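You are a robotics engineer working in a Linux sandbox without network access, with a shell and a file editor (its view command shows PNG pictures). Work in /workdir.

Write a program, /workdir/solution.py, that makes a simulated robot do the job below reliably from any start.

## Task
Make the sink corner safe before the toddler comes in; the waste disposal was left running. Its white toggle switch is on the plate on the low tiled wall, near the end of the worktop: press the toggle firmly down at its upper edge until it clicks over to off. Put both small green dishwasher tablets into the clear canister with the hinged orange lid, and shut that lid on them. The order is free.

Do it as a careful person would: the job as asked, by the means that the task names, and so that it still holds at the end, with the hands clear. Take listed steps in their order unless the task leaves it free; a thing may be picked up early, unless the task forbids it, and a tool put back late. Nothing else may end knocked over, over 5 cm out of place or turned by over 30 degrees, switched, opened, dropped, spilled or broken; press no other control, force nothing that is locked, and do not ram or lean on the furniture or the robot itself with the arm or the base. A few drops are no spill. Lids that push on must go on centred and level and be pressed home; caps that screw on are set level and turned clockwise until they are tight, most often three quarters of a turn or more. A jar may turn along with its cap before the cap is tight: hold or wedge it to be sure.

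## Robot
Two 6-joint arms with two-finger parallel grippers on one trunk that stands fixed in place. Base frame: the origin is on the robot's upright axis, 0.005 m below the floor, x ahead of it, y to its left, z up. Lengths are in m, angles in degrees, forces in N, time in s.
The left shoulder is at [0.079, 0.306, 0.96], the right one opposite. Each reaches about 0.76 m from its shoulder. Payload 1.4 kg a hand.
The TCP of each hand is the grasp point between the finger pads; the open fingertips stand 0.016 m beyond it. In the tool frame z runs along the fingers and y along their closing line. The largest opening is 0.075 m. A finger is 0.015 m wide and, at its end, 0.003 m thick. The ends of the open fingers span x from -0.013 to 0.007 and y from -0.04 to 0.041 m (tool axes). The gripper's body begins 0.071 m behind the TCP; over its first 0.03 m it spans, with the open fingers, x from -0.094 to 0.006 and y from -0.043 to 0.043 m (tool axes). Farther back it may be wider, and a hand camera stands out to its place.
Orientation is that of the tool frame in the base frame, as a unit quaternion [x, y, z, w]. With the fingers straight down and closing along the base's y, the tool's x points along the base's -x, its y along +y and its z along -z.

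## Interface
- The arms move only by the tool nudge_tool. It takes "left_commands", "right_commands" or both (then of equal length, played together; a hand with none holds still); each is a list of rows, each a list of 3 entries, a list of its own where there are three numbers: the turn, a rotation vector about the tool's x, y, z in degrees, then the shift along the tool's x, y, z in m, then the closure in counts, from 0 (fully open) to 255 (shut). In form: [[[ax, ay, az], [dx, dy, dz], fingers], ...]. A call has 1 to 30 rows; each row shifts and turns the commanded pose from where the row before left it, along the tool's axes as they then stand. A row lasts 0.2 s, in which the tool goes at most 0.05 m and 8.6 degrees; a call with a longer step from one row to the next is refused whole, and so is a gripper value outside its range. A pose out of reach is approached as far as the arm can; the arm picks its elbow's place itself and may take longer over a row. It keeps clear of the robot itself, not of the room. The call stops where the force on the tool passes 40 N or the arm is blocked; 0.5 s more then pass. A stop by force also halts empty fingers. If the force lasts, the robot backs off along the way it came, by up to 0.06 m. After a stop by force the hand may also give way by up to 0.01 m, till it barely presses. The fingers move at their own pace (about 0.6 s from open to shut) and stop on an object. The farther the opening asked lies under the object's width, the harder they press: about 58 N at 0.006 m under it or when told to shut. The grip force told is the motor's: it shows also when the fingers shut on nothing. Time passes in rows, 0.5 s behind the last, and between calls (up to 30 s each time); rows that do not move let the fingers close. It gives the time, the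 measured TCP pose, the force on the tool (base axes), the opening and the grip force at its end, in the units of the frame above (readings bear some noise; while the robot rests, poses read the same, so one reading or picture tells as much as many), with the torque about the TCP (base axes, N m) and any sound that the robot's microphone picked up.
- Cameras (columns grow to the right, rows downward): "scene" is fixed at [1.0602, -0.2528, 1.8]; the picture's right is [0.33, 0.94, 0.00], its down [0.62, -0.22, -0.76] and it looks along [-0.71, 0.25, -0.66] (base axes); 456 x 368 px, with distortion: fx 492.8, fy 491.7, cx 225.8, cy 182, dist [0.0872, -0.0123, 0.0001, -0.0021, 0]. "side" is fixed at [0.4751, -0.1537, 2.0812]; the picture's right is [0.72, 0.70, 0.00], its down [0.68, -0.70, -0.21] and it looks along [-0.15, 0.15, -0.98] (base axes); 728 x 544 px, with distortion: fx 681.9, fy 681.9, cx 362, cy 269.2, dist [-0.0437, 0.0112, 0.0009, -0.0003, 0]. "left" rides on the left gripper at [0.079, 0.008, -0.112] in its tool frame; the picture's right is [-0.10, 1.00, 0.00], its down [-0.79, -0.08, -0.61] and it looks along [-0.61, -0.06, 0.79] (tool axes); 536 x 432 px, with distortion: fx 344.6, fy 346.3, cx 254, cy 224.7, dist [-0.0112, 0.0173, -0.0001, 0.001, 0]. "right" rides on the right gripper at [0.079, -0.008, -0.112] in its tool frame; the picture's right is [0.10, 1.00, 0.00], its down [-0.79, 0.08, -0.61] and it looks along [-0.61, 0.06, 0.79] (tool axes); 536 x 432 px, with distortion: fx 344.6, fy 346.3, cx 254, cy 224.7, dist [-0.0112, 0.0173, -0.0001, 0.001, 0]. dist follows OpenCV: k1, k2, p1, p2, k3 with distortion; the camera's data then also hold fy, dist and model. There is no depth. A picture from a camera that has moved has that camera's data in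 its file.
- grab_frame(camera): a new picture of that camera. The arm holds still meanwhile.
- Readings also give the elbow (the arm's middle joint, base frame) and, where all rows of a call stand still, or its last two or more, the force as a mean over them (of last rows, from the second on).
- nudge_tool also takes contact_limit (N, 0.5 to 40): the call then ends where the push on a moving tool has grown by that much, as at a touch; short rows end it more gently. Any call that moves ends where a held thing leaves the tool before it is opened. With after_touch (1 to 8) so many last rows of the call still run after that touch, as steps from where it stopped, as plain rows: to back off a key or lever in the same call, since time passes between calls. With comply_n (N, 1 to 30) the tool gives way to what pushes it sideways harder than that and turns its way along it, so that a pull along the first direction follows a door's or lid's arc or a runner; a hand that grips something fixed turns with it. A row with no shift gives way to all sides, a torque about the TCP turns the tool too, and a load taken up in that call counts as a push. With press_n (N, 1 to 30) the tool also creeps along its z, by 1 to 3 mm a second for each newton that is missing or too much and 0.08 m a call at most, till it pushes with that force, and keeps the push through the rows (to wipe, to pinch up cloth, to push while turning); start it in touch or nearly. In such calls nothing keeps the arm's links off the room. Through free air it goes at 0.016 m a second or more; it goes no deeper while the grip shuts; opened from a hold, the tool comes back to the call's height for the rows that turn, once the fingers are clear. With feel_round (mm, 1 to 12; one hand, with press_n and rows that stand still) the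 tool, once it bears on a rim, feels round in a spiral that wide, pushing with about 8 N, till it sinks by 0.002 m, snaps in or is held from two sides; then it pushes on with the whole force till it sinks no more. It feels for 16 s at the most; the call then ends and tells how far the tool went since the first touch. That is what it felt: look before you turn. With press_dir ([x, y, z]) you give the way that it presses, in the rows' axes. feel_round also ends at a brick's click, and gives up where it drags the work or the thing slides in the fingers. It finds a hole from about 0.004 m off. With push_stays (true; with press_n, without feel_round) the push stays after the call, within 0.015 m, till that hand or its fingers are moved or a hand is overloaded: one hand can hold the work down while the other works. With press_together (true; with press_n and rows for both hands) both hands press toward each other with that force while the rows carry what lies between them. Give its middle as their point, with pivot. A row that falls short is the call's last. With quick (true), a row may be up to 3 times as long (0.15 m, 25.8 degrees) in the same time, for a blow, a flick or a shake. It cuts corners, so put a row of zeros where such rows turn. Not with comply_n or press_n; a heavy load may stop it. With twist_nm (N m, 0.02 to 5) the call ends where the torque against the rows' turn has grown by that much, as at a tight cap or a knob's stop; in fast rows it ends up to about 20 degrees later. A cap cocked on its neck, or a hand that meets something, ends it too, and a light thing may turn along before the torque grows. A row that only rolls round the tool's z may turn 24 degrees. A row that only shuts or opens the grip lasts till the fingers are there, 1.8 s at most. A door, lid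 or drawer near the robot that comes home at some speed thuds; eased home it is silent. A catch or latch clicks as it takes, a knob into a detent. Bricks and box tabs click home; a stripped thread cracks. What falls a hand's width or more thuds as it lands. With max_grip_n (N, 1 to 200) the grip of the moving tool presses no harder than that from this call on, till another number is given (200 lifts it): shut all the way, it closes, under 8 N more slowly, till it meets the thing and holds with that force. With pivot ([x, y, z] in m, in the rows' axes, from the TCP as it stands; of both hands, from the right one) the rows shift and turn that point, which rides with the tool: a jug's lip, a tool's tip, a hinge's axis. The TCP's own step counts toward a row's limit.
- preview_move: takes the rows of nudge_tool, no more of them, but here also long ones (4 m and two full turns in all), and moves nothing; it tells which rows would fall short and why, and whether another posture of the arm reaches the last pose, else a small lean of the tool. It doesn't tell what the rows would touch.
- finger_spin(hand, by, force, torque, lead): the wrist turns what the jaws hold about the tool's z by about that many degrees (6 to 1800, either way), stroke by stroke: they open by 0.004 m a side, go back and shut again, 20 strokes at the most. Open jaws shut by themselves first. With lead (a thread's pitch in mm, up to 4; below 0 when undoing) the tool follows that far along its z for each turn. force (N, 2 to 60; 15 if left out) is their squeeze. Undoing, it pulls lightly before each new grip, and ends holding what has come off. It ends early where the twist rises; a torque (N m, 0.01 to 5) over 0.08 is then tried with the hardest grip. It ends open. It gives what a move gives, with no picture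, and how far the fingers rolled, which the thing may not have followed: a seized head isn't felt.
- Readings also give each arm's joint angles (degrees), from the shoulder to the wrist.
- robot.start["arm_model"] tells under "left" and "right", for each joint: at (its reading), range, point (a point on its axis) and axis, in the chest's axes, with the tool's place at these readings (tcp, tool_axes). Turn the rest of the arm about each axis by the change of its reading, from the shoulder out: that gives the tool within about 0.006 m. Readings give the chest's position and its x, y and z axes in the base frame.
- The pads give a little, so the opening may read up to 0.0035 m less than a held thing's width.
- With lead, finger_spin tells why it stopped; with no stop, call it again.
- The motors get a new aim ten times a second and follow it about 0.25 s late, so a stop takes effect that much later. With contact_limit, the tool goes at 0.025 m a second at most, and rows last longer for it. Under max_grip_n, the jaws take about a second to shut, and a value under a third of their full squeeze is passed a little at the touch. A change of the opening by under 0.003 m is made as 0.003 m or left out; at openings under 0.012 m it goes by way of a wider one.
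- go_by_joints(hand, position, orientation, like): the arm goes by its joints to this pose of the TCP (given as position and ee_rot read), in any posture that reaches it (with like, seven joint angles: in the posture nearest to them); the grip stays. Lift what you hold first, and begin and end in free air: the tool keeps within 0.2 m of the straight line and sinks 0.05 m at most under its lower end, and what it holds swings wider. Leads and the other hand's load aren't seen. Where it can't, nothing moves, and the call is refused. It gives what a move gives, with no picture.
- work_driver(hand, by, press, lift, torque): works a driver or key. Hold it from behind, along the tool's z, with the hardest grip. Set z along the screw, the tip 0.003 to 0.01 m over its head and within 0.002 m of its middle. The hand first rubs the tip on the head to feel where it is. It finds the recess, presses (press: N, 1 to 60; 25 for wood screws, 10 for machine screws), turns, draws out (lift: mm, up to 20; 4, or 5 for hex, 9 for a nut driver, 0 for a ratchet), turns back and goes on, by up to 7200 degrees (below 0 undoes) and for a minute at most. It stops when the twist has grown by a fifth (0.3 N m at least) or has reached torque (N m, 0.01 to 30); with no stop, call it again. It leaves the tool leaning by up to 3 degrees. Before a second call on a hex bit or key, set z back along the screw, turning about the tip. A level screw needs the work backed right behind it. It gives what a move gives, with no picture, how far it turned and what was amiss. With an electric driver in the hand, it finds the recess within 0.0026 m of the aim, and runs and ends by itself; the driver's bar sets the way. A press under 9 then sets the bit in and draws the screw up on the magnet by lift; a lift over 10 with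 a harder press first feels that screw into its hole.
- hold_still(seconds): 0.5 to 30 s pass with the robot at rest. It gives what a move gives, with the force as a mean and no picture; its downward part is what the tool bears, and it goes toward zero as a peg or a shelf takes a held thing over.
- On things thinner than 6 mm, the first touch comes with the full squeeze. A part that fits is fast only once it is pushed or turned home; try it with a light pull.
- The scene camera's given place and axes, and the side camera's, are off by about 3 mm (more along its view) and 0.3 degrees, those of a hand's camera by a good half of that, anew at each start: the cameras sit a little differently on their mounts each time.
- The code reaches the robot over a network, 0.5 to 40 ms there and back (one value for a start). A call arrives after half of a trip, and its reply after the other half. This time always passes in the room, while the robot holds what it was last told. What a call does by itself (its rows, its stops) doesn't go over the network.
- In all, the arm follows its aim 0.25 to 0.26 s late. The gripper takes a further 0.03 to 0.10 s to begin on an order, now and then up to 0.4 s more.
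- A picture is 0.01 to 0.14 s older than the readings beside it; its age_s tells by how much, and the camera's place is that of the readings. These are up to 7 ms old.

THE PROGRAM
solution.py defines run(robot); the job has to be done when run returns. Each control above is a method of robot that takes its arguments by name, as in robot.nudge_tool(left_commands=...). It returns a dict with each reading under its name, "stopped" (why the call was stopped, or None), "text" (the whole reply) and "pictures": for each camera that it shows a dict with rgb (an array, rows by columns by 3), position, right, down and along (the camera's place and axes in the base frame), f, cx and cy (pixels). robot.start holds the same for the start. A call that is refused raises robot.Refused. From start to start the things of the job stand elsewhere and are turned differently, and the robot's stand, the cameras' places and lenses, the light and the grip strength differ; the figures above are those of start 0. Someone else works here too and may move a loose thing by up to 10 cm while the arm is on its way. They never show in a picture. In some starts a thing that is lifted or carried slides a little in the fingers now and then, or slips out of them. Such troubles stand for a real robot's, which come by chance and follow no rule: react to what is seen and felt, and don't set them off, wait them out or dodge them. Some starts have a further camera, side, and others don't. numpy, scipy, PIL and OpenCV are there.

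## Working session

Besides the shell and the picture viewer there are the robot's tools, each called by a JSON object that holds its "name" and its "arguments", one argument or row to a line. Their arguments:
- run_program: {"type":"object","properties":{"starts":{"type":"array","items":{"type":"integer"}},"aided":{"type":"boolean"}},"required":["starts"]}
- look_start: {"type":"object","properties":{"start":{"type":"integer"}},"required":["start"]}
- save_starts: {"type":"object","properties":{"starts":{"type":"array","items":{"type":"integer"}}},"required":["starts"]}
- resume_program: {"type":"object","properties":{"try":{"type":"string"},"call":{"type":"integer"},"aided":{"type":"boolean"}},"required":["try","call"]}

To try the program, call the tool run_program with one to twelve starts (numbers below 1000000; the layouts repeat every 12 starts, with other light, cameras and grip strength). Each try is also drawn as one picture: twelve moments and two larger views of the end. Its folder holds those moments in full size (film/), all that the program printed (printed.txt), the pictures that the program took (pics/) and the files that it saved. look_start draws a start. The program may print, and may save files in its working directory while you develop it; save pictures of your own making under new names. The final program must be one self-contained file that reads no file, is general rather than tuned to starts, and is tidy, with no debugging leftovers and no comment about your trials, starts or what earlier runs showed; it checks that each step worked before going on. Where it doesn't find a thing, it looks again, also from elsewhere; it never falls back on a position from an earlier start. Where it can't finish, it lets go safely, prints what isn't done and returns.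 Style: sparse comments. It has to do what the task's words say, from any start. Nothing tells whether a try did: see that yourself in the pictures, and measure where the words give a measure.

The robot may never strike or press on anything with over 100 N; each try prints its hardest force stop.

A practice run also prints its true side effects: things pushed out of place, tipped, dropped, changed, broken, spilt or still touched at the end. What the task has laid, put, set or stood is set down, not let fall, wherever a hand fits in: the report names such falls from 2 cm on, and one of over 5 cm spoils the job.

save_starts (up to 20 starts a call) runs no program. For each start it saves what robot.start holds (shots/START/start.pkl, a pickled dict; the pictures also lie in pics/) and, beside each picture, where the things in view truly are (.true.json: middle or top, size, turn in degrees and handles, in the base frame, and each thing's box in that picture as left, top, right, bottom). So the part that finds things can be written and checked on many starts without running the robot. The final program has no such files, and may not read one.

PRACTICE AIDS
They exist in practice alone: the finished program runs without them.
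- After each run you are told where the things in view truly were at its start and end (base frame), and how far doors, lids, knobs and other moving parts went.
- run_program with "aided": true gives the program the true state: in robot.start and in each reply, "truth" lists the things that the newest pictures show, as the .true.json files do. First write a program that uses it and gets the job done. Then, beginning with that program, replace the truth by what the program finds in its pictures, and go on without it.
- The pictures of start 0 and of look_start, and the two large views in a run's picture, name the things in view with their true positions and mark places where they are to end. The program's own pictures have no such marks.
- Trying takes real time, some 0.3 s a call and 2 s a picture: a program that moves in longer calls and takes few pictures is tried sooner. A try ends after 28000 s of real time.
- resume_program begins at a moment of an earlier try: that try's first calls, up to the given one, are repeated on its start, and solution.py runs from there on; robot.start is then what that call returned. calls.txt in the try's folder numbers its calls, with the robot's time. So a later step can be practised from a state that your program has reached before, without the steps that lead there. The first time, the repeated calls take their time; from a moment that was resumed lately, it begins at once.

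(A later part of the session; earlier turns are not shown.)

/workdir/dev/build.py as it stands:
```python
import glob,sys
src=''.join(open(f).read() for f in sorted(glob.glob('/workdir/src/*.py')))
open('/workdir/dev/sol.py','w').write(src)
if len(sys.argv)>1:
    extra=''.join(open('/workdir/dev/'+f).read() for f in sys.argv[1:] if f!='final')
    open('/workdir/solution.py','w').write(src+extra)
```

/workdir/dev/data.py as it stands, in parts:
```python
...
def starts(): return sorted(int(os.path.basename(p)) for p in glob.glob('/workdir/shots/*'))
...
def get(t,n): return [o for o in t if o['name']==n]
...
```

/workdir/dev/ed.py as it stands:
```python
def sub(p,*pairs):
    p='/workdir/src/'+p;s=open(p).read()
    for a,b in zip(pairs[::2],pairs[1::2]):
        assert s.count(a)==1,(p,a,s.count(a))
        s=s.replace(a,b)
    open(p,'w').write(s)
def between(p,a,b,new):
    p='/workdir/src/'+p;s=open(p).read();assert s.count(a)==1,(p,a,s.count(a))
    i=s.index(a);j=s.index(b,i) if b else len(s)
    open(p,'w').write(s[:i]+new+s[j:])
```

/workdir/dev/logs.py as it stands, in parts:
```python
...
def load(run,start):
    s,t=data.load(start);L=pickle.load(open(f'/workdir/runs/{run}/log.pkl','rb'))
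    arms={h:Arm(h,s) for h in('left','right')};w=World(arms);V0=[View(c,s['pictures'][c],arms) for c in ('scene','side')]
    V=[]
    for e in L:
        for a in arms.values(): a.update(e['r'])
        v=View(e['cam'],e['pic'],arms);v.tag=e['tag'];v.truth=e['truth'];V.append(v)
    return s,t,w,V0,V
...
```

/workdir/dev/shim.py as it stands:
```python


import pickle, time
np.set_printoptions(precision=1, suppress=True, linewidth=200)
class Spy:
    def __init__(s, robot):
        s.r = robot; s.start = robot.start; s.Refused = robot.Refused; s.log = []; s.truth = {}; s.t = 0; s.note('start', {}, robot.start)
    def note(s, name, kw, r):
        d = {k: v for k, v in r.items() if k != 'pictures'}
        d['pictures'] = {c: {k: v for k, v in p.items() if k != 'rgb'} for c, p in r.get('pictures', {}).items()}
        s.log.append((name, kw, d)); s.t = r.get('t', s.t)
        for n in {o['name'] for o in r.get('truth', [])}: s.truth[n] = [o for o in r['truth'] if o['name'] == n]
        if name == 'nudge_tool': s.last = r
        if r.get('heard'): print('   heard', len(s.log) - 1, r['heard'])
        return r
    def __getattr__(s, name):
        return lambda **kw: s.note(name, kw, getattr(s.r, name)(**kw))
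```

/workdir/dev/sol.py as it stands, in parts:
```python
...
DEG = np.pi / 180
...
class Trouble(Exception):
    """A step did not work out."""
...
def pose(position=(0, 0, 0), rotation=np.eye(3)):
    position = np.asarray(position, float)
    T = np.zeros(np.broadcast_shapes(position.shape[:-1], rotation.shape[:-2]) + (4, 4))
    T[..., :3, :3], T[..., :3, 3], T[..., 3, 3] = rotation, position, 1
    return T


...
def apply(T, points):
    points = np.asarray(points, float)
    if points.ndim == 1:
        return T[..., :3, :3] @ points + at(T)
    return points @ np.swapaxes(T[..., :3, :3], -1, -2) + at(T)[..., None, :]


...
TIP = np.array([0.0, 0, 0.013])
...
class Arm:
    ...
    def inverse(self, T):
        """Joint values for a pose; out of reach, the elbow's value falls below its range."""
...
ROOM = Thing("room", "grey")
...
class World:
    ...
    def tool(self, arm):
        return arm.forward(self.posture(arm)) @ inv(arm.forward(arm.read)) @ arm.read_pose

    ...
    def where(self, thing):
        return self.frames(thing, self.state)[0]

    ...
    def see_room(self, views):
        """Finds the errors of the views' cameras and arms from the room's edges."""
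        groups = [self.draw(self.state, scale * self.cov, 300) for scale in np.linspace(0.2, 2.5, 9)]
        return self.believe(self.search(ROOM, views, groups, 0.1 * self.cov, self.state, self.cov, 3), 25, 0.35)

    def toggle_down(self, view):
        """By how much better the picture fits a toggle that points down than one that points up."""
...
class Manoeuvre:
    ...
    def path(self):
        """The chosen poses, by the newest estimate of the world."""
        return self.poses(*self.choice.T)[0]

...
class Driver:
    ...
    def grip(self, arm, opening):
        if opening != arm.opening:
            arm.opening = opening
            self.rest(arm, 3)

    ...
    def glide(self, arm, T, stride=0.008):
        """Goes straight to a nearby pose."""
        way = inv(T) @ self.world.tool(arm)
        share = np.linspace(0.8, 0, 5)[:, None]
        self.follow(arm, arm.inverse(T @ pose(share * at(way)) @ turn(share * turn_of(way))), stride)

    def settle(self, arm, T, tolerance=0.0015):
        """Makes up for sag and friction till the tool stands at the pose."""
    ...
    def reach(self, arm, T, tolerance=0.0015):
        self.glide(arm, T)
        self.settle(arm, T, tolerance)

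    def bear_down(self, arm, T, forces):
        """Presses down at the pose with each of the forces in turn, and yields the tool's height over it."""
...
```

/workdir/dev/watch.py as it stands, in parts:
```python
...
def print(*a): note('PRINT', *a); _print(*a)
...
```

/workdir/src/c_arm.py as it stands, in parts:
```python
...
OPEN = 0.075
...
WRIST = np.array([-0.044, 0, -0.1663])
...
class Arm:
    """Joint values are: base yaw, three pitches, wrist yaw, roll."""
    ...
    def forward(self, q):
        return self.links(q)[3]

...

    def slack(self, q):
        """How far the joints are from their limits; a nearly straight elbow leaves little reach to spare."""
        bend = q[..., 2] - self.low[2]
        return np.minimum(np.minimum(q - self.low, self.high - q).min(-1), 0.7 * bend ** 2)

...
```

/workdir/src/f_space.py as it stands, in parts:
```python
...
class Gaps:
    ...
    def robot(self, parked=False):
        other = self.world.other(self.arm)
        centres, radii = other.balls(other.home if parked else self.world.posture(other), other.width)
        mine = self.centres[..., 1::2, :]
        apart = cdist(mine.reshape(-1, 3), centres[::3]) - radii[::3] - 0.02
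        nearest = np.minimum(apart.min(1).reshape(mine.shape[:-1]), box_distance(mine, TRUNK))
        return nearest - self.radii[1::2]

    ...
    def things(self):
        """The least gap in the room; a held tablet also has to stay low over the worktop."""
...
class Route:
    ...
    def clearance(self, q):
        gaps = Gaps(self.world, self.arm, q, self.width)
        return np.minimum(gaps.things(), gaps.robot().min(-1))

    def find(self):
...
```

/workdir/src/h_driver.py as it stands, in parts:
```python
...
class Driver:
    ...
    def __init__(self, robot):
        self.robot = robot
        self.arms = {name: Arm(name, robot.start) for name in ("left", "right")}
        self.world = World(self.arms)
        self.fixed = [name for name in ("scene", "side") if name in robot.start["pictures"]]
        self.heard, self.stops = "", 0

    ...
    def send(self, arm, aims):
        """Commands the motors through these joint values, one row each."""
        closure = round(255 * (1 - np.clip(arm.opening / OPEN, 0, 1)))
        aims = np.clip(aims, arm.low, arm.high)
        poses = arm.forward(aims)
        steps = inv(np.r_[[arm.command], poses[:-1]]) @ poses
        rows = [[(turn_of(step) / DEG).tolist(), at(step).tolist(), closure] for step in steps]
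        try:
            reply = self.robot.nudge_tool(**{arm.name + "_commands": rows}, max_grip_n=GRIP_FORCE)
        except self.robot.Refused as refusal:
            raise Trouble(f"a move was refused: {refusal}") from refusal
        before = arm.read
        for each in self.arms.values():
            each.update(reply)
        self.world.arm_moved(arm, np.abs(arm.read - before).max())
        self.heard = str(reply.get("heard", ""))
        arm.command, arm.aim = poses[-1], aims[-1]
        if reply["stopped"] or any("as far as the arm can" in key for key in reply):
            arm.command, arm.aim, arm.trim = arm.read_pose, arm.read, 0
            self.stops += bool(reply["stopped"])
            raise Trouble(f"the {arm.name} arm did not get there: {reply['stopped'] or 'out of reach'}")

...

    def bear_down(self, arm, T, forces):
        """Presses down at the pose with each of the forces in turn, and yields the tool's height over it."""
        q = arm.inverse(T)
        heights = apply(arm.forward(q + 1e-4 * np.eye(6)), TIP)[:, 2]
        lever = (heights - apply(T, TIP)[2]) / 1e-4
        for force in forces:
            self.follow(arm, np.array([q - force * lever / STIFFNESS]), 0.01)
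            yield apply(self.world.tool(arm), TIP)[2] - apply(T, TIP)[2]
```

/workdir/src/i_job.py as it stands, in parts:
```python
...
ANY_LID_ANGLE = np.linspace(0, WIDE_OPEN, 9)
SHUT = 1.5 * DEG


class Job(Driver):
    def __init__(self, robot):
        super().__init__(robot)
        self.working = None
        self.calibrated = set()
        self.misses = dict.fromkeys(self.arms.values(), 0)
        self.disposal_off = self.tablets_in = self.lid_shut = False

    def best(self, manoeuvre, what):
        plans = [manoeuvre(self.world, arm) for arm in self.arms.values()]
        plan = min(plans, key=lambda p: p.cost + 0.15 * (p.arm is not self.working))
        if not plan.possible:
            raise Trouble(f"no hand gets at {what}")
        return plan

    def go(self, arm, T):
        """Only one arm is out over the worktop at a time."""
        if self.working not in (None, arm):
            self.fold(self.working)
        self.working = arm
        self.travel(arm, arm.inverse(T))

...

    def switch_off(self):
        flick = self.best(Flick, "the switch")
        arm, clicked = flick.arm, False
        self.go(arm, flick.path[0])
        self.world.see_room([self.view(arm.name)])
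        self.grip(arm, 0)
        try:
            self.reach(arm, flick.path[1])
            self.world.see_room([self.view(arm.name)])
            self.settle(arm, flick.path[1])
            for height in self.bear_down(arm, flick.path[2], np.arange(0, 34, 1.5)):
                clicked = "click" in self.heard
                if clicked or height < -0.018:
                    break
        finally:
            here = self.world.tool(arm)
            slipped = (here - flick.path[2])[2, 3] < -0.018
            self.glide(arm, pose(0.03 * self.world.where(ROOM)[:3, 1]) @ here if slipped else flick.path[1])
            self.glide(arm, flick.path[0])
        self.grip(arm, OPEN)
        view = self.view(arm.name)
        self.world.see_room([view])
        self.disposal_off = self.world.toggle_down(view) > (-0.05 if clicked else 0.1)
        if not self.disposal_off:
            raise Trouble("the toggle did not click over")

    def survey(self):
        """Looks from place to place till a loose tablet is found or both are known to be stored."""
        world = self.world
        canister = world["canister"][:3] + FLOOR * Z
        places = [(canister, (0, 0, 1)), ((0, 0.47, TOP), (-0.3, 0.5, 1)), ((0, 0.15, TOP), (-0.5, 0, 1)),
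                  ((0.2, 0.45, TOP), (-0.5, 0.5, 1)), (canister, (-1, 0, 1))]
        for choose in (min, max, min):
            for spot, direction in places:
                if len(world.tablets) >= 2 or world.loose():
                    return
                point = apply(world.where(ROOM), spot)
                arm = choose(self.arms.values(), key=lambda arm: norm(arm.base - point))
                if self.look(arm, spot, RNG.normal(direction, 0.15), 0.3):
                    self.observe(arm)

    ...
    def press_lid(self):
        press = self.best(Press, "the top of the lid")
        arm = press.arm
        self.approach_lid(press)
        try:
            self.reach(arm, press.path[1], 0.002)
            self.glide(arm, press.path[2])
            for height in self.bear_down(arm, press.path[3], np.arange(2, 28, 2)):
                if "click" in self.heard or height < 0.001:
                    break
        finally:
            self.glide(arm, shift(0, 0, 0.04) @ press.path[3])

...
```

```bash
cd /workdir && cat > /tmp/e6.py <<'E'
import sys; sys.path.insert(0,'/workdir/dev')
from ed import *
between('i_job.py','    def switch_off(self','    def survey','''    def check_toggle(self, arm):
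        self.grip(arm, OPEN)
        view = self.view(arm.name)
        self.world.see_room([view])
        self.disposal_off = self.world.toggle_down(view) > (-0.05 if self.clicked else 0.12)
        return self.disposal_off

    def push_toggle(self, flick):
        arm = flick.arm
        self.grip(arm, 0)
        self.reach(arm, flick.path[1])
        self.world.see_room([self.view(arm.name)])
        self.settle(arm, flick.path[1])
        self.toggle_pushed = True
        for height in self.bear_down(arm, flick.path[2], np.arange(0, 34, 1.5)):
            if "click" in self.heard or height < -0.018:
                break

    def switch_off(self):
        flick = self.best(Flick, "the switch")
        arm = flick.arm
        self.go(arm, flick.path[0])
        if self.check_toggle(arm) and self.toggle_pushed:
            return
        try:
            self.push_toggle(flick)
        except Trouble as trouble:
            print(f"push_toggle: {trouble}")
        self.clicked |= "click" in self.heard
        here = self.world.tool(arm)
        slipped = (here - flick.path[2])[2, 3] < -0.018
        self.glide(arm, pose(0.03 * self.world.where(ROOM)[:3, 1]) @ here if slipped else flick.path[1])
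        self.glide(arm, flick.path[0])
        if not self.check_toggle(arm):
            raise Trouble("the toggle did not click over")

''')
sub('i_job.py','self.disposal_off = self.tablets_in = self.lid_shut = False','self.toggle_pushed = self.clicked = False\n        self.disposal_off = self.tablets_in = self.lid_shut = False',
'''        self.disposal_off = self.world.toggle_down(view) > (-0.05 if self.clicked else 0.12)
''','''        self.disposal_off = self.world.toggle_down(view) > (-0.05 if self.clicked else 0.1) and self.toggle_pushed
''','if self.check_toggle(arm) and self.toggle_pushed:','if self.check_toggle(arm):')
sub('f_space.py','''        return np.minimum(gaps.things(), gaps.robot().min(-1))
''','''        return np.min([gaps.things(), gaps.robot().min(-1), self.arm.wrist_ahead(q) - 0.05], 0)
''')
sub('c_arm.py','''    def slack(self''','''    def wrist_ahead(self, q):
        """How far the wrist stands before the base's axis, on which the base's yaw is undefined."""
        x, y, _ = np.moveaxis(apply(self.forward(q), WRIST) - self.base, -1, 0)
        return x * np.cos(q[..., 0]) + y * np.sin(q[..., 0])

    def slack(self''')
E
python3 /tmp/e6.py; python3 dev/build.py; cd dev; python3 - <<'E'
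from t_plan import *
import glob,pickle
v=[]
for i in data.starts():
    s,t=data.load(i)
    for h in('left','right'):
        a=Arm(h,s);v.append(a.wrist_ahead(a.read))
print(np.percentile(v,[0,5,50,100]))
for r in sorted(glob.glob('/workdir/runs/01[3-6]*')):
    L=pickle.load(open(r+'/log.pkl','rb'))
    for k,(n,kw,d) in enumerate(L):
        if 'click' in str(d.get('heard','')):
            h='left' if 'left_commands' in kw else 'right';j=k
            while L[j][0]=='nudge_tool' and len(L[j][1][h+'_commands'])==5: j-=1
            print(r[-9:],h[0],(k-j)*1.5,'el',d[h+'_joint angles'][3],end=' | ');break
E
```

```text
[0.27 0.27 0.38 0.48]
3_start27 r 0.0 el 68.8 | 3_start29 r 12.0 el 115.7 | 3_start30 r 6.0 el 119.9 | 3_start31 r 13.5 el 95.3 | 3_start33 r 0.0 el 48.4 | 3_start34 r 10.5 el 98.1 | art240019 r 13.5 el 92.9 | tart45678 r 3.0 el 121.1 | art500002 r 9.0 el 97.7 | art500007 r 0.0 el 69.6 | art612340 r 0.0 el 40.8 | art731456 r 0.0 el 75.5 | tart88211 r 0.0 el 31.2 | art999903 r 0.0 el 70.5 | 5_start36 r 0.0 el 83.9 | 5_start37 r 18.0 el 78.9 | 5_start38 r 0.0 el 43.7 | 5_start40 r 0.0 el 38.1 | 5_start44 r 0.0 el 74.1 | 6_start39 r 0.0 el 70.5 | 6_start41 r 7.5 el 117.3 | 6_start43 r 6.0 el 95.5 | 6_start47 r 12.0 el 51.6 | 
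```

```bash
cd /workdir && cat > /tmp/e7.py <<'E'
import sys; sys.path.insert(0,'/workdir/dev')
from ed import *
sub('h_driver.py','self.heard, self.stops = "", 0','self.clicks = self.stops = 0','self.heard = str(reply.get("heard", ""))','self.clicks += "click" in str(reply.get("heard", ""))',
'''    def bear_down(self, arm, T, forces):
        """Presses down at the pose with each of the forces in turn, and yields the tool's height over it."""
        q = arm.inverse(T)
''','''    def bear_down(self, arm, T, most, depth):
        """Presses down at the pose ever harder, till something clicks or the tool has sunk by the depth."""
        q, clicks = arm.inverse(T), self.clicks
''','for force in forces:','for force in np.arange(0, most, 1.5):','''            yield apply(self.world.tool(arm), TIP)[2] - apply(T, TIP)[2]
''','''            if self.clicks > clicks or (apply(T, TIP) - apply(self.world.tool(arm), TIP))[2] > depth:
                return
''')
sub('i_job.py','''        for height in self.bear_down(arm, flick.path[2], np.arange(0, 34, 1.5)):
            if "click" in self.heard or height < -0.018:
                break
''','''        self.bear_down(arm, flick.path[2], 34, THROW)
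''','''        self.clicked |= "click" in self.heard
''','','[2, 3] < -0.018','[2, 3] < -THROW','SHUT = 1.5 * DEG','SHUT = 1.5 * DEG\nTHROW = 0.018','if self.clicked else','if self.clicks else',
'self.toggle_pushed = self.clicked = False\n        self.disposal_off','self.toggle_pushed = self.disposal_off',
'''            for height in self.bear_down(arm, press.path[3], np.arange(2, 28, 2)):
                if "click" in self.heard or height < 0.001:
                    break
''','''            self.bear_down(arm, press.path[3], 26, -0.001)
''')
E
python3 /tmp/e7.py; grep -n heard src/*; cat > dev/noside.py <<'E'

_run3 = run
def run(robot):
    robot.start['pictures'].pop('side', None); _run3(robot)
E
python3 dev/build.py shim.py watch.py noside.py; python3 -c "import solution"
```

```text
src/h_driver.py:37:        self.clicks += "click" in str(reply.get("heard", ""))
```

{"name": "run_program", "arguments": {
  "starts": [47,1200,1201,1202,1203,1204,1205]
}}

```text
start 47: the program ran to its end; ended at 335 s after 212 calls; force stops 0; side effects: none; picture: runs/017_start47/film.png
truly, at the start (base frame, m): disposal switch middle [0.643, -0.313, 1.041], turned to 40.0 degrees (shut 0.0, open 40.0); dishwasher tablet middle [0.827, 0.197, 0.93], turned 150.0 degrees; vacuum canister middle [0.555, -0.013, 0.971], turned 92.0 degrees; dishwasher tablet middle [0.6, 0.121, 0.93], turned 125.0 degrees; vacuum canister lid middle [0.467, -0.017, 1.079], turned to 100.0 degrees (shut 0.0, open 100.0); dishwasher start button middle [0.574, 0.212, 0.798], slid to -0.0 (shut 0.0, open 0.002); vacuum canister pump middle [0.395, -0.019, 1.053], slid to -0.0 (shut 0.0, open 0.03); drying mat middle [0.679, -0.013, 0.925], its own corners [[0.864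, -0.125, 0.927], [0.872, 0.074, 0.927], [0.501, 0.076, 0.925], [0.498, -0.106, 0.927]], 96% lying open; cocoa tin middle [0.024, -0.593, 1.032], turned -153.0 degrees
truly, at the end (base frame, m): disposal switch middle [0.643, -0.313, 1.033], turned to -0.0 degrees (shut 0.0, open 40.0); dishwasher tablet middle [0.588, -0.051, 0.947], turned 90.0 degrees; vacuum canister middle [0.557, -0.013, 0.971], turned 92.0 degrees; dishwasher tablet middle [0.587, -0.013, 0.94], turned 93.0 degrees; vacuum canister lid middle [0.559, -0.013, 1.025], turned to -0.0 degrees (shut 0.0, open 100.0); vacuum canister pump middle [0.547, -0.014, 1.101], slid to -0.0 (shut 0.0, open 0.03); vacuum indicator peg middle [0.59, -0.048, 1.035], slid to -0.0 (shut 0.0, open 0.01); shelf riser middle [0.567, -0.48, 1.237], turned 90.0 degrees; vacuum canister release button middle [0.588, 0.024, 1.032], slid to -0.0 (shut 0.0, open 0.004); pill bottle middle [0.555, -0.438, 1.372], turned 105.0 degrees; medicine basket middle [0.567, -0.48, 1.399], turned 90.0 degrees; pill bottle middle [0.551, -0.484, 1.39], turned 89.0 degrees; pill bottle middle [0.601, -0.438, 1.38], turned 111.0 degrees; pill bottle cap middle [0.555, -0.438, 1.409], turned 105.0 degrees; pill bottle middle [0.595, -0.484, 1.375], turned 115.0 degrees; travel tumbler middle [0.707, -0.501, 1.232], turned 90.0 degrees
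truly, parts that move: disposal switch turns from 0 (shut) to 40 (open) degrees: 40 at the start, -0 to 40 on the way, -0 at the end; vacuum canister lid turns from 0 (shut) to 100 (open) degrees: 100 at the start, -0 to 100 on the way, -0 at the end; dishwasher start button slides from 0 (shut) to 2 (open) mm: -0 at the start, -0 to -0 on the way, -0 at the end; vacuum canister pump slides from 0 (shut) to 30 (open) mm: -0 at the start, -0 to -0 on the way, -0 at the end; dishwasher program dial turns from 0 (shut) to 240 (open) degrees: 0 at the start, 0 to 0 on the way, 0 at the end; vacuum canister release button slides from 0 (shut) to 4 (open) mm: -0 at the start, -0 to -0 on the way, -0 at the end; vacuum indicator peg slides from 0 (shut) to 10 (open) mm: -0 at the start, -0 to -0 on the way, -0 at the end
   heard 65 click
   heard 189 thud

start 1200: the program ran to its end; ended at 23 s after 15 calls; force stops 0; side effects: none; picture: runs/017_start1200/film.png
truly, at the start (base frame, m): disposal switch middle [0.476, -0.261, 1.027], turned to 40.0 degrees (shut 0.0, open 40.0); dishwasher tablet middle [0.588, 0.18, 0.916], turned 57.0 degrees; vacuum canister middle [0.454, 0.03, 0.957], turned 20.0 degrees; dishwasher tablet middle [0.514, 0.233, 0.916], turned -48.0 degrees; vacuum canister lid middle [0.424, 0.112, 1.066], turned to 100.0 degrees (shut 0.0, open 100.0); dishwasher start button middle [0.398, 0.263, 0.784], slid to -0.0 (shut 0.0, open 0.002); vacuum canister pump middle [0.399, 0.18, 1.041], slid to -0.0 (shut 0.0, open 0.03); dishwasher program dial middle [0.676, 0.275, 0.79], turned to 0.0 degrees (shut 0.0, open 240.0); vacuum canister release button middle [0.454, 0.136, 1.094], slid to -0.0 (shut 0.0, open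 0.004); vacuum indicator peg middle [0.385, 0.114, 1.094], slid to -0.0 (shut 0.0, open 0.01); drying mat middle [0.51, 0.042, 0.911], its own corners [[0.694, -0.065, 0.913], [0.7, 0.124, 0.913], [0.337, 0.144, 0.911], [0.325, -0.045, 0.911]], 96% lying open; tea box middle [-0.19, -0.539, 0.863], turned -178.0 degrees
truly, at the end (base frame, m): disposal switch middle [0.476, -0.261, 1.027], turned to 40.0 degrees (shut 0.0, open 40.0); dishwasher tablet middle [0.588, 0.18, 0.916], turned 57.0 degrees; vacuum canister middle [0.454, 0.03, 0.957], turned 20.0 degrees; dishwasher tablet middle [0.514, 0.233, 0.916], turned -48.0 degrees; vacuum canister lid middle [0.424, 0.112, 1.066], turned to 100.0 degrees (shut 0.0, open 100.0); vacuum canister pump middle [0.399, 0.18, 1.041], slid to -0.0 (shut 0.0, open 0.03); vacuum indicator peg middle [0.385, 0.114, 1.094], slid to -0.0 (shut 0.0, open 0.01); vacuum canister release button middle [0.454, 0.136, 1.094], slid to -0.0 (shut 0.0, open 0.004); dishwasher start button middle [0.398, 0.263, 0.784], slid to -0.0 (shut 0.0, open 0.002); drying mat middle [0.51, 0.042, 0.911], its own corners [[0.694, -0.065, 0.913], [0.7, 0.124, 0.913], [0.337, 0.144, 0.911], [0.325, -0.045, 0.911]], 96% lying open; dishwasher program dial middle [0.676, 0.275, 0.79], turned to 0.0 degrees (shut 0.0, open 240.0); pacifier middle [0.651, 0.007, 0.933], turned 92.0 degrees; tea box middle [-0.19, -0.539, 0.863], turned -178.0 degrees
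truly, parts that move: disposal switch turns from 0 (shut) to 40 (open) degrees: 40 at the start, 40 to 40 on the way, 40 at the end; vacuum canister lid turns from 0 (shut) to 100 (open) degrees: 100 at the start, 100 to 100 on the way, 100 at the end; dishwasher start button slides from 0 (shut) to 2 (open) mm: -0 at the start, -0 to -0 on the way, -0 at the end; vacuum canister pump slides from 0 (shut) to 30 (open) mm: -0 at the start, -0 to -0 on the way, -0 at the end; dishwasher program dial turns from 0 (shut) to 240 (open) degrees: 0 at the start, 0 to 0 on the way, 0 at the end; vacuum canister release button slides from 0 (shut) to 4 (open) mm: -0 at the start, -0 to -0 on the way, -0 at the end; vacuum indicator peg slides from 0 (shut) to 10 (open) mm: -0 at the start, -0 to -0 on the way, -0 at the end
get_ready: no room for the right arm where it is to go
get_ready: no room for the right arm where it is to go
get_ready: no room for the right arm where it is to go
get_ready: no room for the right arm where it is to go
Not done: the waste disposal is not switched off
Not done: the tablets are not both in the canister
Not done: the lid is not shut

start 1201: the program ran to its end; ended at 402 s after 282 calls; force stops 1, the hardest at 42 N; side effects: none; picture: runs/017_start1201/film.png
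truly, at the start (base frame, m): disposal switch middle [0.772, -0.047, 1.033], turned to 40.0 degrees (shut 0.0, open 40.0); dishwasher tablet middle [0.472, 0.307, 0.922], turned -165.0 degrees; vacuum canister middle [0.521, 0.079, 0.964], turned -47.0 degrees; dishwasher tablet middle [0.328, 0.228, 0.922], turned 80.0 degrees; vacuum canister lid middle [0.583, 0.138, 1.075], turned to 100.0 degrees (shut 0.0, open 100.0); dishwasher start button middle [0.328, 0.242, 0.79], slid to -0.0 (shut 0.0, open 0.002); dishwasher program dial middle [0.503, 0.458, 0.796], turned to 0.0 degrees (shut 0.0, open 240.0); drying mat middle [0.57, 0.17, 0.918], its own corners [[0.772, 0.243, 0.919], [0.619, 0.37, 0.919], [0.384, 0.11, 0.917], [0.527, -0.014, 0.917]], 93% lying open; pacifier middle [0.693, 0.261, 0.939], turned 163.0 degrees; vacuum canister pump middle [0.636, 0.188, 1.05], slid to -0.0 (shut 0.0, open 0.03)
truly, at the end (base frame, m): disposal switch middle [0.772, -0.047, 1.025], turned to -0.0 degrees (shut 0.0, open 40.0); dishwasher tablet middle [0.51, 0.098, 0.941], turned 128.0 degrees; vacuum canister middle [0.521, 0.078, 0.964], turned -47.0 degrees; dishwasher tablet middle [0.528, 0.074, 0.933], turned 39.0 degrees; vacuum canister lid middle [0.518, 0.076, 1.018], turned to -0.0 degrees (shut 0.0, open 100.0); vacuum indicator peg middle [0.471, 0.081, 1.027], slid to -0.0 (shut 0.0, open 0.01); vacuum canister pump middle [0.525, 0.083, 1.094], slid to -0.0 (shut 0.0, open 0.03); drying mat middle [0.57, 0.17, 0.918], its own corners [[0.772, 0.243, 0.919], [0.619, 0.37, 0.919], [0.384, 0.11, 0.917], [0.527, -0.015, 0.917]], 93% lying open; vacuum canister release button middle [0.52, 0.029, 1.024], slid to -0.0 (shut 0.0, open 0.004);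 dishwasher program dial middle [0.503, 0.458, 0.796], turned to 0.0 degrees (shut 0.0, open 240.0); pacifier middle [0.693, 0.261, 0.939], turned 163.0 degrees
truly, parts that move: disposal switch turns from 0 (shut) to 40 (open) degrees: 40 at the start, -0 to 40 on the way, -0 at the end; vacuum canister lid turns from 0 (shut) to 100 (open) degrees: 100 at the start, -0 to 100 on the way, -0 at the end; dishwasher start button slides from 0 (shut) to 2 (open) mm: -0 at the start, -0 to -0 on the way, -0 at the end; dishwasher program dial turns from 0 (shut) to 240 (open) degrees: 0 at the start, 0 to 0 on the way, 0 at the end; vacuum canister pump slides from 0 (shut) to 30 (open) mm: -0 at the start, -0 to -0 on the way, -0 at the end; dishwasher power button slides from 0 (shut) to 2 (open) mm: -0 at the start, -0 to -0 on the way, -0 at the end; vacuum indicator peg slides from 0 (shut) to 10 (open) mm: -0 at the start, -0 to -0 on the way, -0 at the end; vacuum canister release button slides from 0 (shut) to 4 (open) mm: -0 at the start, -0 to -0 on the way, -0 at the end
   heard 68 click
store_tablets: the left arm did not get there: stopped in row 1 (left hand): the force on the tool passed its limit at 42 N (the readings are from after the stop); the commanded pose is now the measured one
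   heard 260 thud

start 1202: the program ran to its end; ended at 459 s after 295 calls; force stops 0; side effects: none; picture: runs/017_start1202/film.png
truly, at the start (base frame, m): disposal switch middle [0.77, -0.394, 1.033], turned to 40.0 degrees (shut 0.0, open 40.0); dishwasher tablet middle [0.601, 0.136, 0.922], turned 21.0 degrees; vacuum canister middle [0.587, -0.134, 0.963], turned 33.0 degrees; dishwasher tablet middle [0.49, -0.054, 0.922], turned 129.0 degrees; vacuum canister lid middle [0.539, -0.061, 1.072], turned to 100.0 degrees (shut 0.0, open 100.0); dishwasher program dial middle [0.581, 0.146, 0.796], turned to 0.0 degrees (shut 0.0, open 240.0); drying mat middle [0.608, -0.143, 0.917], its own corners [[0.819, -0.11, 0.92], [0.702, 0.045, 0.919], [0.401, -0.176, 0.917], [0.527, -0.333, 0.917]], 100% lying open; vacuum canister pump middle [0.5, 0.0, 1.046], slid to -0.0 (shut 0.0, open 0.03); vacuum indicator peg middle [0.501, -0.068, 1.1], slid to -0.0 (shut 0.0, open 0.01); vacuum canister release button middle [0.563, -0.031, 1.1], slid to -0.0 (shut 0.0, open 0.004)
truly, at the end (base frame, m): disposal switch middle [0.77, -0.394, 1.025], turned to -0.0 degrees (shut 0.0, open 40.0); dishwasher tablet middle [0.599, -0.148, 0.932], turned 20.0 degrees; vacuum canister middle [0.587, -0.135, 0.963], turned 33.0 degrees; dishwasher tablet middle [0.614, -0.15, 0.947], turned -159.0 degrees; vacuum canister lid middle [0.589, -0.137, 1.017], turned to -0.0 degrees (shut 0.0, open 100.0); vacuum indicator peg middle [0.575, -0.182, 1.027], slid to -0.0 (shut 0.0, open 0.01); vacuum canister pump middle [0.582, -0.127, 1.093], slid to -0.0 (shut 0.0, open 0.03); vacuum canister release button middle [0.635, -0.143, 1.024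], slid to -0.0 (shut 0.0, open 0.004); drying mat middle [0.608, -0.143, 0.917], its own corners [[0.819, -0.11, 0.92], [0.702, 0.045, 0.919], [0.401, -0.176, 0.917], [0.527, -0.333, 0.917]], 100% lying open; dishwasher program dial middle [0.581, 0.146, 0.796], turned to 0.0 degrees (shut 0.0, open 240.0)
truly, parts that move: disposal switch turns from 0 (shut) to 40 (open) degrees: 40 at the start, -0 to 40 on the way, -0 at the end; vacuum canister lid turns from 0 (shut) to 100 (open) degrees: 100 at the start, -0 to 100 on the way, -0 at the end; dishwasher program dial turns from 0 (shut) to 240 (open) degrees: 0 at the start, 0 to 0 on the way, 0 at the end; vacuum canister pump slides from 0 (shut) to 30 (open) mm: -0 at the start, -0 to -0 on the way, -0 at the end; vacuum indicator peg slides from 0 (shut) to 10 (open) mm: -0 at the start, -0 to -0 on the way, -0 at the end; vacuum canister release button slides from 0 (shut) to 4 (open) mm: -0 at the start, -0 to -0 on the way, -0 at the end
push_toggle: the right arm did not get there: stopped in row 5 (right hand): the arm was blocked (hand on something outside); the commanded pose is now the measured one
switch_off: the toggle did not click over
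   heard 104 click
store_tablets: the right arm did not get there: out of reach
   heard 278 thud

start 1203: the program ran to its end; ended at 328 s after 209 calls; force stops 0; side effects: none; picture: runs/017_start1203/film.png
truly, at the start (base frame, m): disposal switch middle [0.551, -0.315, 1.024], turned to 40.0 degrees (shut 0.0, open 40.0); dishwasher tablet middle [0.671, 0.185, 0.913], turned 34.0 degrees; vacuum canister middle [0.508, 0.019, 0.955], turned -30.0 degrees; dishwasher tablet middle [0.46, 0.196, 0.913], turned -150.0 degrees; vacuum canister lid middle [0.552, 0.098, 1.062], turned to 100.0 degrees (shut 0.0, open 100.0); vacuum canister pump middle [0.587, 0.16, 1.034], slid to -0.0 (shut 0.0, open 0.03); vacuum indicator peg middle [0.528, 0.13, 1.089], slid to -0.0 (shut 0.0, open 0.01); vacuum canister release button middle [0.589, 0.092, 1.09], slid to -0.0 (shut 0.0, open 0.004); drying mat middle [0.596, -0.016, 0.908], its own corners [[0.779, -0.126, 0.91], [0.778, 0.074, 0.91], [0.452, 0.09, 0.908], [0.403, -0.094, 0.908]], 92% lying open
truly, at the end (base frame, m): disposal switch middle [0.551, -0.315, 1.016], turned to -0.0 degrees (shut 0.0, open 40.0); dishwasher tablet middle [0.516, 0.004, 0.939], turned 51.0 degrees; vacuum canister middle [0.507, 0.017, 0.954], turned -30.0 degrees; dishwasher tablet middle [0.505, 0.009, 0.926], turned 141.0 degrees; vacuum canister lid middle [0.506, 0.015, 1.009], turned to -0.0 degrees (shut 0.0, open 100.0); vacuum canister pump middle [0.512, 0.026, 1.084], slid to -0.0 (shut 0.0, open 0.03); vacuum indicator peg middle [0.46, 0.007, 1.018], slid to -0.0 (shut 0.0, open 0.01); shelf riser middle [0.473, -0.482, 1.22], turned 89.0 degrees; vacuum canister release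 button middle [0.523, -0.029, 1.016], slid to -0.0 (shut 0.0, open 0.004); pill bottle middle [0.462, -0.439, 1.355], turned 104.0 degrees; medicine basket middle [0.473, -0.482, 1.382], turned 89.0 degrees; pill bottle middle [0.507, -0.44, 1.363], turned 110.0 degrees; pill bottle middle [0.457, -0.486, 1.373], turned 89.0 degrees; travel tumbler middle [0.613, -0.504, 1.215], turned 89.0 degrees; pill bottle middle [0.501, -0.487, 1.358], turned 114.0 degrees; drying mat middle [0.596, -0.016, 0.908], its own corners [[0.779, -0.126, 0.91], [0.778, 0.074, 0.91], [0.453, 0.09, 0.908], [0.403, -0.094, 0.908]], 92% lying open
truly, parts that move: disposal switch turns from 0 (shut) to 40 (open) degrees: 40 at the start, -0 to 40 on the way, -0 at the end; vacuum canister lid turns from 0 (shut) to 100 (open) degrees: 100 at the start, -0 to 100 on the way, -0 at the end; vacuum canister pump slides from 0 (shut) to 30 (open) mm: -0 at the start, -0 to -0 on the way, -0 at the end; vacuum indicator peg slides from 0 (shut) to 10 (open) mm: -0 at the start, -0 to -0 on the way, -0 at the end; vacuum canister release button slides from 0 (shut) to 4 (open) mm: -0 at the start, -0 to -0 on the way, -0 at the end
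   heard 65 click
   heard 192 thud

start 1204: the program ran to its end; ended at 330 s after 220 calls; force stops 0; side effects: none; picture: runs/017_start1204/film.png
truly, at the start (base frame, m): disposal switch middle [0.524, -0.352, 1.037], turned to 40.0 degrees (shut 0.0, open 40.0); dishwasher tablet middle [0.673, 0.091, 0.925], turned -138.0 degrees; vacuum canister middle [0.498, -0.039, 0.966], turned -104.0 degrees; dishwasher tablet middle [0.458, 0.11, 0.925], turned 164.0 degrees; vacuum canister lid middle [0.583, -0.06, 1.076], turned to 100.0 degrees (shut 0.0, open 100.0); dishwasher start button middle [0.486, 0.176, 0.794], slid to -0.0 (shut 0.0, open 0.002); drying mat middle [0.574, -0.059, 0.921], its own corners [[0.756, -0.175, 0.924], [0.768, 0.023, 0.922], [0.413, 0.053, 0.921], [0.38, -0.139, 0.921]], 98% lying open; dishwasher program dial middle [0.764, 0.167, 0.8], turned to 0.0 degrees (shut 0.0, open 240.0); vacuum canister pump middle [0.653, -0.077, 1.05], slid to -0.0 (shut 0.0, open 0.03); bottle nipple middle [0.734, -0.278, 0.945], turned 86.0 degrees; pacifier middle [0.714, -0.093, 0.942], turned 96.0 degrees
truly, at the end (base frame, m): disposal switch middle [0.524, -0.352, 1.029], turned to -0.0 degrees (shut 0.0, open 40.0); dishwasher tablet middle [0.497, -0.059, 0.951], turned -88.0 degrees; vacuum canister middle [0.497, -0.039, 0.966], turned -104.0 degrees; dishwasher tablet middle [0.491, -0.055, 0.936], turned 167.0 degrees; vacuum canister lid middle [0.494, -0.038, 1.021], turned to -0.0 degrees (shut 0.0, open 100.0); vacuum canister release button middle [0.456, -0.066, 1.028], slid to -0.0 (shut 0.0, open 0.004); vacuum canister pump middle [0.506, -0.041, 1.096], slid to -0.0 (shut 0.0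, open 0.03); pill bottle middle [0.429, -0.471, 1.368], turned 102.0 degrees; vacuum indicator peg middle [0.474, 0.004, 1.03], slid to -0.0 (shut 0.0, open 0.01); shelf riser middle [0.438, -0.514, 1.233], turned 86.0 degrees; pill bottle cap middle [0.429, -0.471, 1.405], turned 102.0 degrees; pill bottle middle [0.475, -0.474, 1.375], turned 107.0 degrees; medicine basket middle [0.438, -0.514, 1.395], turned 86.0 degrees; pill bottle middle [0.422, -0.518, 1.385], turned 86.0 degrees; pill bottle middle [0.466, -0.52, 1.37], turned 111.0 degrees; pill bottle cap middle [0.475, -0.474, 1.42], turned 107.0 degrees
truly, parts that move: disposal switch turns from 0 (shut) to 40 (open) degrees: 40 at the start, -0 to 40 on the way, -0 at the end; vacuum canister lid turns from 0 (shut) to 100 (open) degrees: 100 at the start, -0 to 100 on the way, -0 at the end; dishwasher start button slides from 0 (shut) to 2 (open) mm: -0 at the start, -0 to -0 on the way, -0 at the end; dishwasher program dial turns from 0 (shut) to 240 (open) degrees: 0 at the start, 0 to 0 on the way, 0 at the end; vacuum canister pump slides from 0 (shut) to 30 (open) mm: -0 at the start, -0 to -0 on the way, -0 at the end; vacuum indicator peg slides from 0 (shut) to 10 (open) mm: -0 at the start, -0 to -0 on the way, -0 at the end; vacuum canister release button slides from 0 (shut) to 4 (open) mm: -0 at the start, -0 to -0 on the way, -0 at the end
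   heard 69 click
   heard 195 thud

start 1205: the program ran to its end; ended at 613 s after 432 calls; force stops 0; side effects: pacifier tipped; pacifier on the floor; keeper was pushed out of place; drying mat was pushed out of place; keeper is still touched; keeper lid is still touched; picture: runs/017_start1205/film.png
truly, at the start (base frame, m): disposal switch middle [0.551, -0.308, 1.027], turned to 40.0 degrees (shut 0.0, open 40.0); dishwasher tablet middle [0.654, 0.191, 0.915], turned 33.0 degrees; vacuum canister middle [0.552, -0.095, 0.955], turned 82.0 degrees; dishwasher tablet middle [0.571, 0.15, 0.915], turned 12.0 degrees; vacuum canister lid middle [0.465, -0.087, 1.065], turned to 100.0 degrees (shut 0.0, open 100.0); dishwasher start button middle [0.415, 0.204, 0.783], slid to -0.0 (shut 0.0, open 0.002); vacuum canister pump middle [0.394, -0.076, 1.04], slid to -0.0 (shut 0.0, open 0.03); vacuum indicator peg middle [0.446, -0.122, 1.092], slid to -0.0 (shut 0.0, open 0.01); dishwasher program dial middle [0.69, 0.246, 0.789], turned to 0.0 degrees (shut 0.0, open 240.0); vacuum canister release button middle [0.458, -0.051, 1.095], slid to -0.0 (shut 0.0, open 0.004); drying mat middle [0.559, -0.013, 0.911], its own corners [[0.75, -0.099, 0.913], [0.739, 0.095, 0.912], [0.363, 0.061, 0.91], [0.408, -0.135, 0.911]], 96% lying open; dishwasher power button middle [0.748, 0.244, 0.783], slid to -0.0 (shut 0.0, open 0.002); bottle nipple middle [0.744, -0.197, 0.935], turned 97.0 degrees; pacifier middle [0.699, -0.027, 0.93], turned 91.0 degrees
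truly, at the end (base frame, m): disposal switch middle [0.551, -0.308, 1.018], turned to -0.0 degrees (shut 0.0, open 40.0); dishwasher tablet middle [0.342, 0.286, 0.947], turned -21.0 degrees; vacuum canister middle [0.312, 0.256, 0.968], turned 92.0 degrees; dishwasher tablet middle [0.328, 0.245, 0.939], turned -1.0 degrees; vacuum canister lid middle [0.219, 0.244, 1.072], turned to 100.0 degrees (shut 0.0, open 100.0); vacuum canister release button middle [0.204, 0.276, 1.103], slid to -0.0 (shut 0.0, open 0.004); drying mat middle [0.361, 0.242, 0.845], its own corners [[0.377, 0.2, 0.813], [0.408, 0.32, 0.694], [0.29, 0.167, 0.866], [0.402, 0.146, 0.922]], 24% lying open; vacuum indicator peg middle [0.204, 0.205, 1.095], slid to -0.0 (shut 0.0, open 0.01); vacuum canister pump middle [0.148, 0.245, 1.043], slid to -0.0 (shut 0.0, open 0.03); pill bottle middle [0.48, -0.443, 1.357], turned 112.0 degrees; shelf riser middle [0.497, -0.484, 1.222], turned 97.0 degrees; pill bottle cap middle [0.48, -0.443, 1.395], turned 112.0 degrees; pill bottle middle [0.525, -0.438, 1.365], turned 118.0 degrees; medicine basket middle [0.497, -0.484, 1.384], turned 97.0 degrees; pill bottle middle [0.482, -0.49, 1.375], turned 97.0 degrees; pill bottle cap middle [0.525, -0.438, 1.41], turned 118.0 degrees
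truly, parts that move: disposal switch turns from 0 (shut) to 40 (open) degrees: 40 at the start, -0 to 40 on the way, -0 at the end; vacuum canister lid turns from 0 (shut) to 100 (open) degrees: 100 at the start, 100 to 100 on the way, 100 at the end; dishwasher start button slides from 0 (shut) to 2 (open) mm: -0 at the start, -0 to -0 on the way, -0 at the end; vacuum canister pump slides from 0 (shut) to 30 (open) mm: -0 at the start, -0 to -0 on the way, -0 at the end; vacuum indicator peg slides from 0 (shut) to 10 (open) mm: -0 at the start, -0 to -0 on the way, -0 at the end; dishwasher program dial turns from 0 (shut) to 240 (open) degrees: 0 at the start, 0 to 0 on the way, 0 at the end; vacuum canister release button slides from 0 (shut) to 4 (open) mm: -0 at the start, -0 to -0 on the way, -0 at the end; dishwasher power button slides from 0 (shut) to 2 (open) mm: -0 at the start, -0 to -0 on the way, -0 at the end
   heard 63 click
store_tablets: the tablet does not lie as expected
store_tablets: the tablet does not lie as expected
store_tablets: the tablet does not lie as expected
store_tablets: the tablet does not lie as expected
store_tablets: the tablet does not lie as expected
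store_tablets: the tablet does not lie as expected
store_tablets: the tablet does not lie as expected
store_tablets: the tablet does not lie as expected
store_tablets: the tablet does not lie as expected
store_tablets: the tablet does not lie as expected
store_tablets: the tablet does not lie as expected
store_tablets: the tablet does not lie as expected
shut_lid: the canister has moved
shut_lid: something is in the left arm's way
shut_lid: the canister has moved
shut_lid: the canister has moved
shut_lid: something is in the left arm's way
shut_lid: the canister has moved
park: something is in the left arm's way
park: something is in the left arm's way
   heard 429 thud, thud, thud
park: something is in the left arm's way
park: something is in the left arm's way
Not done: the tablets are not both in the canister
Not done: the lid is not shut
```

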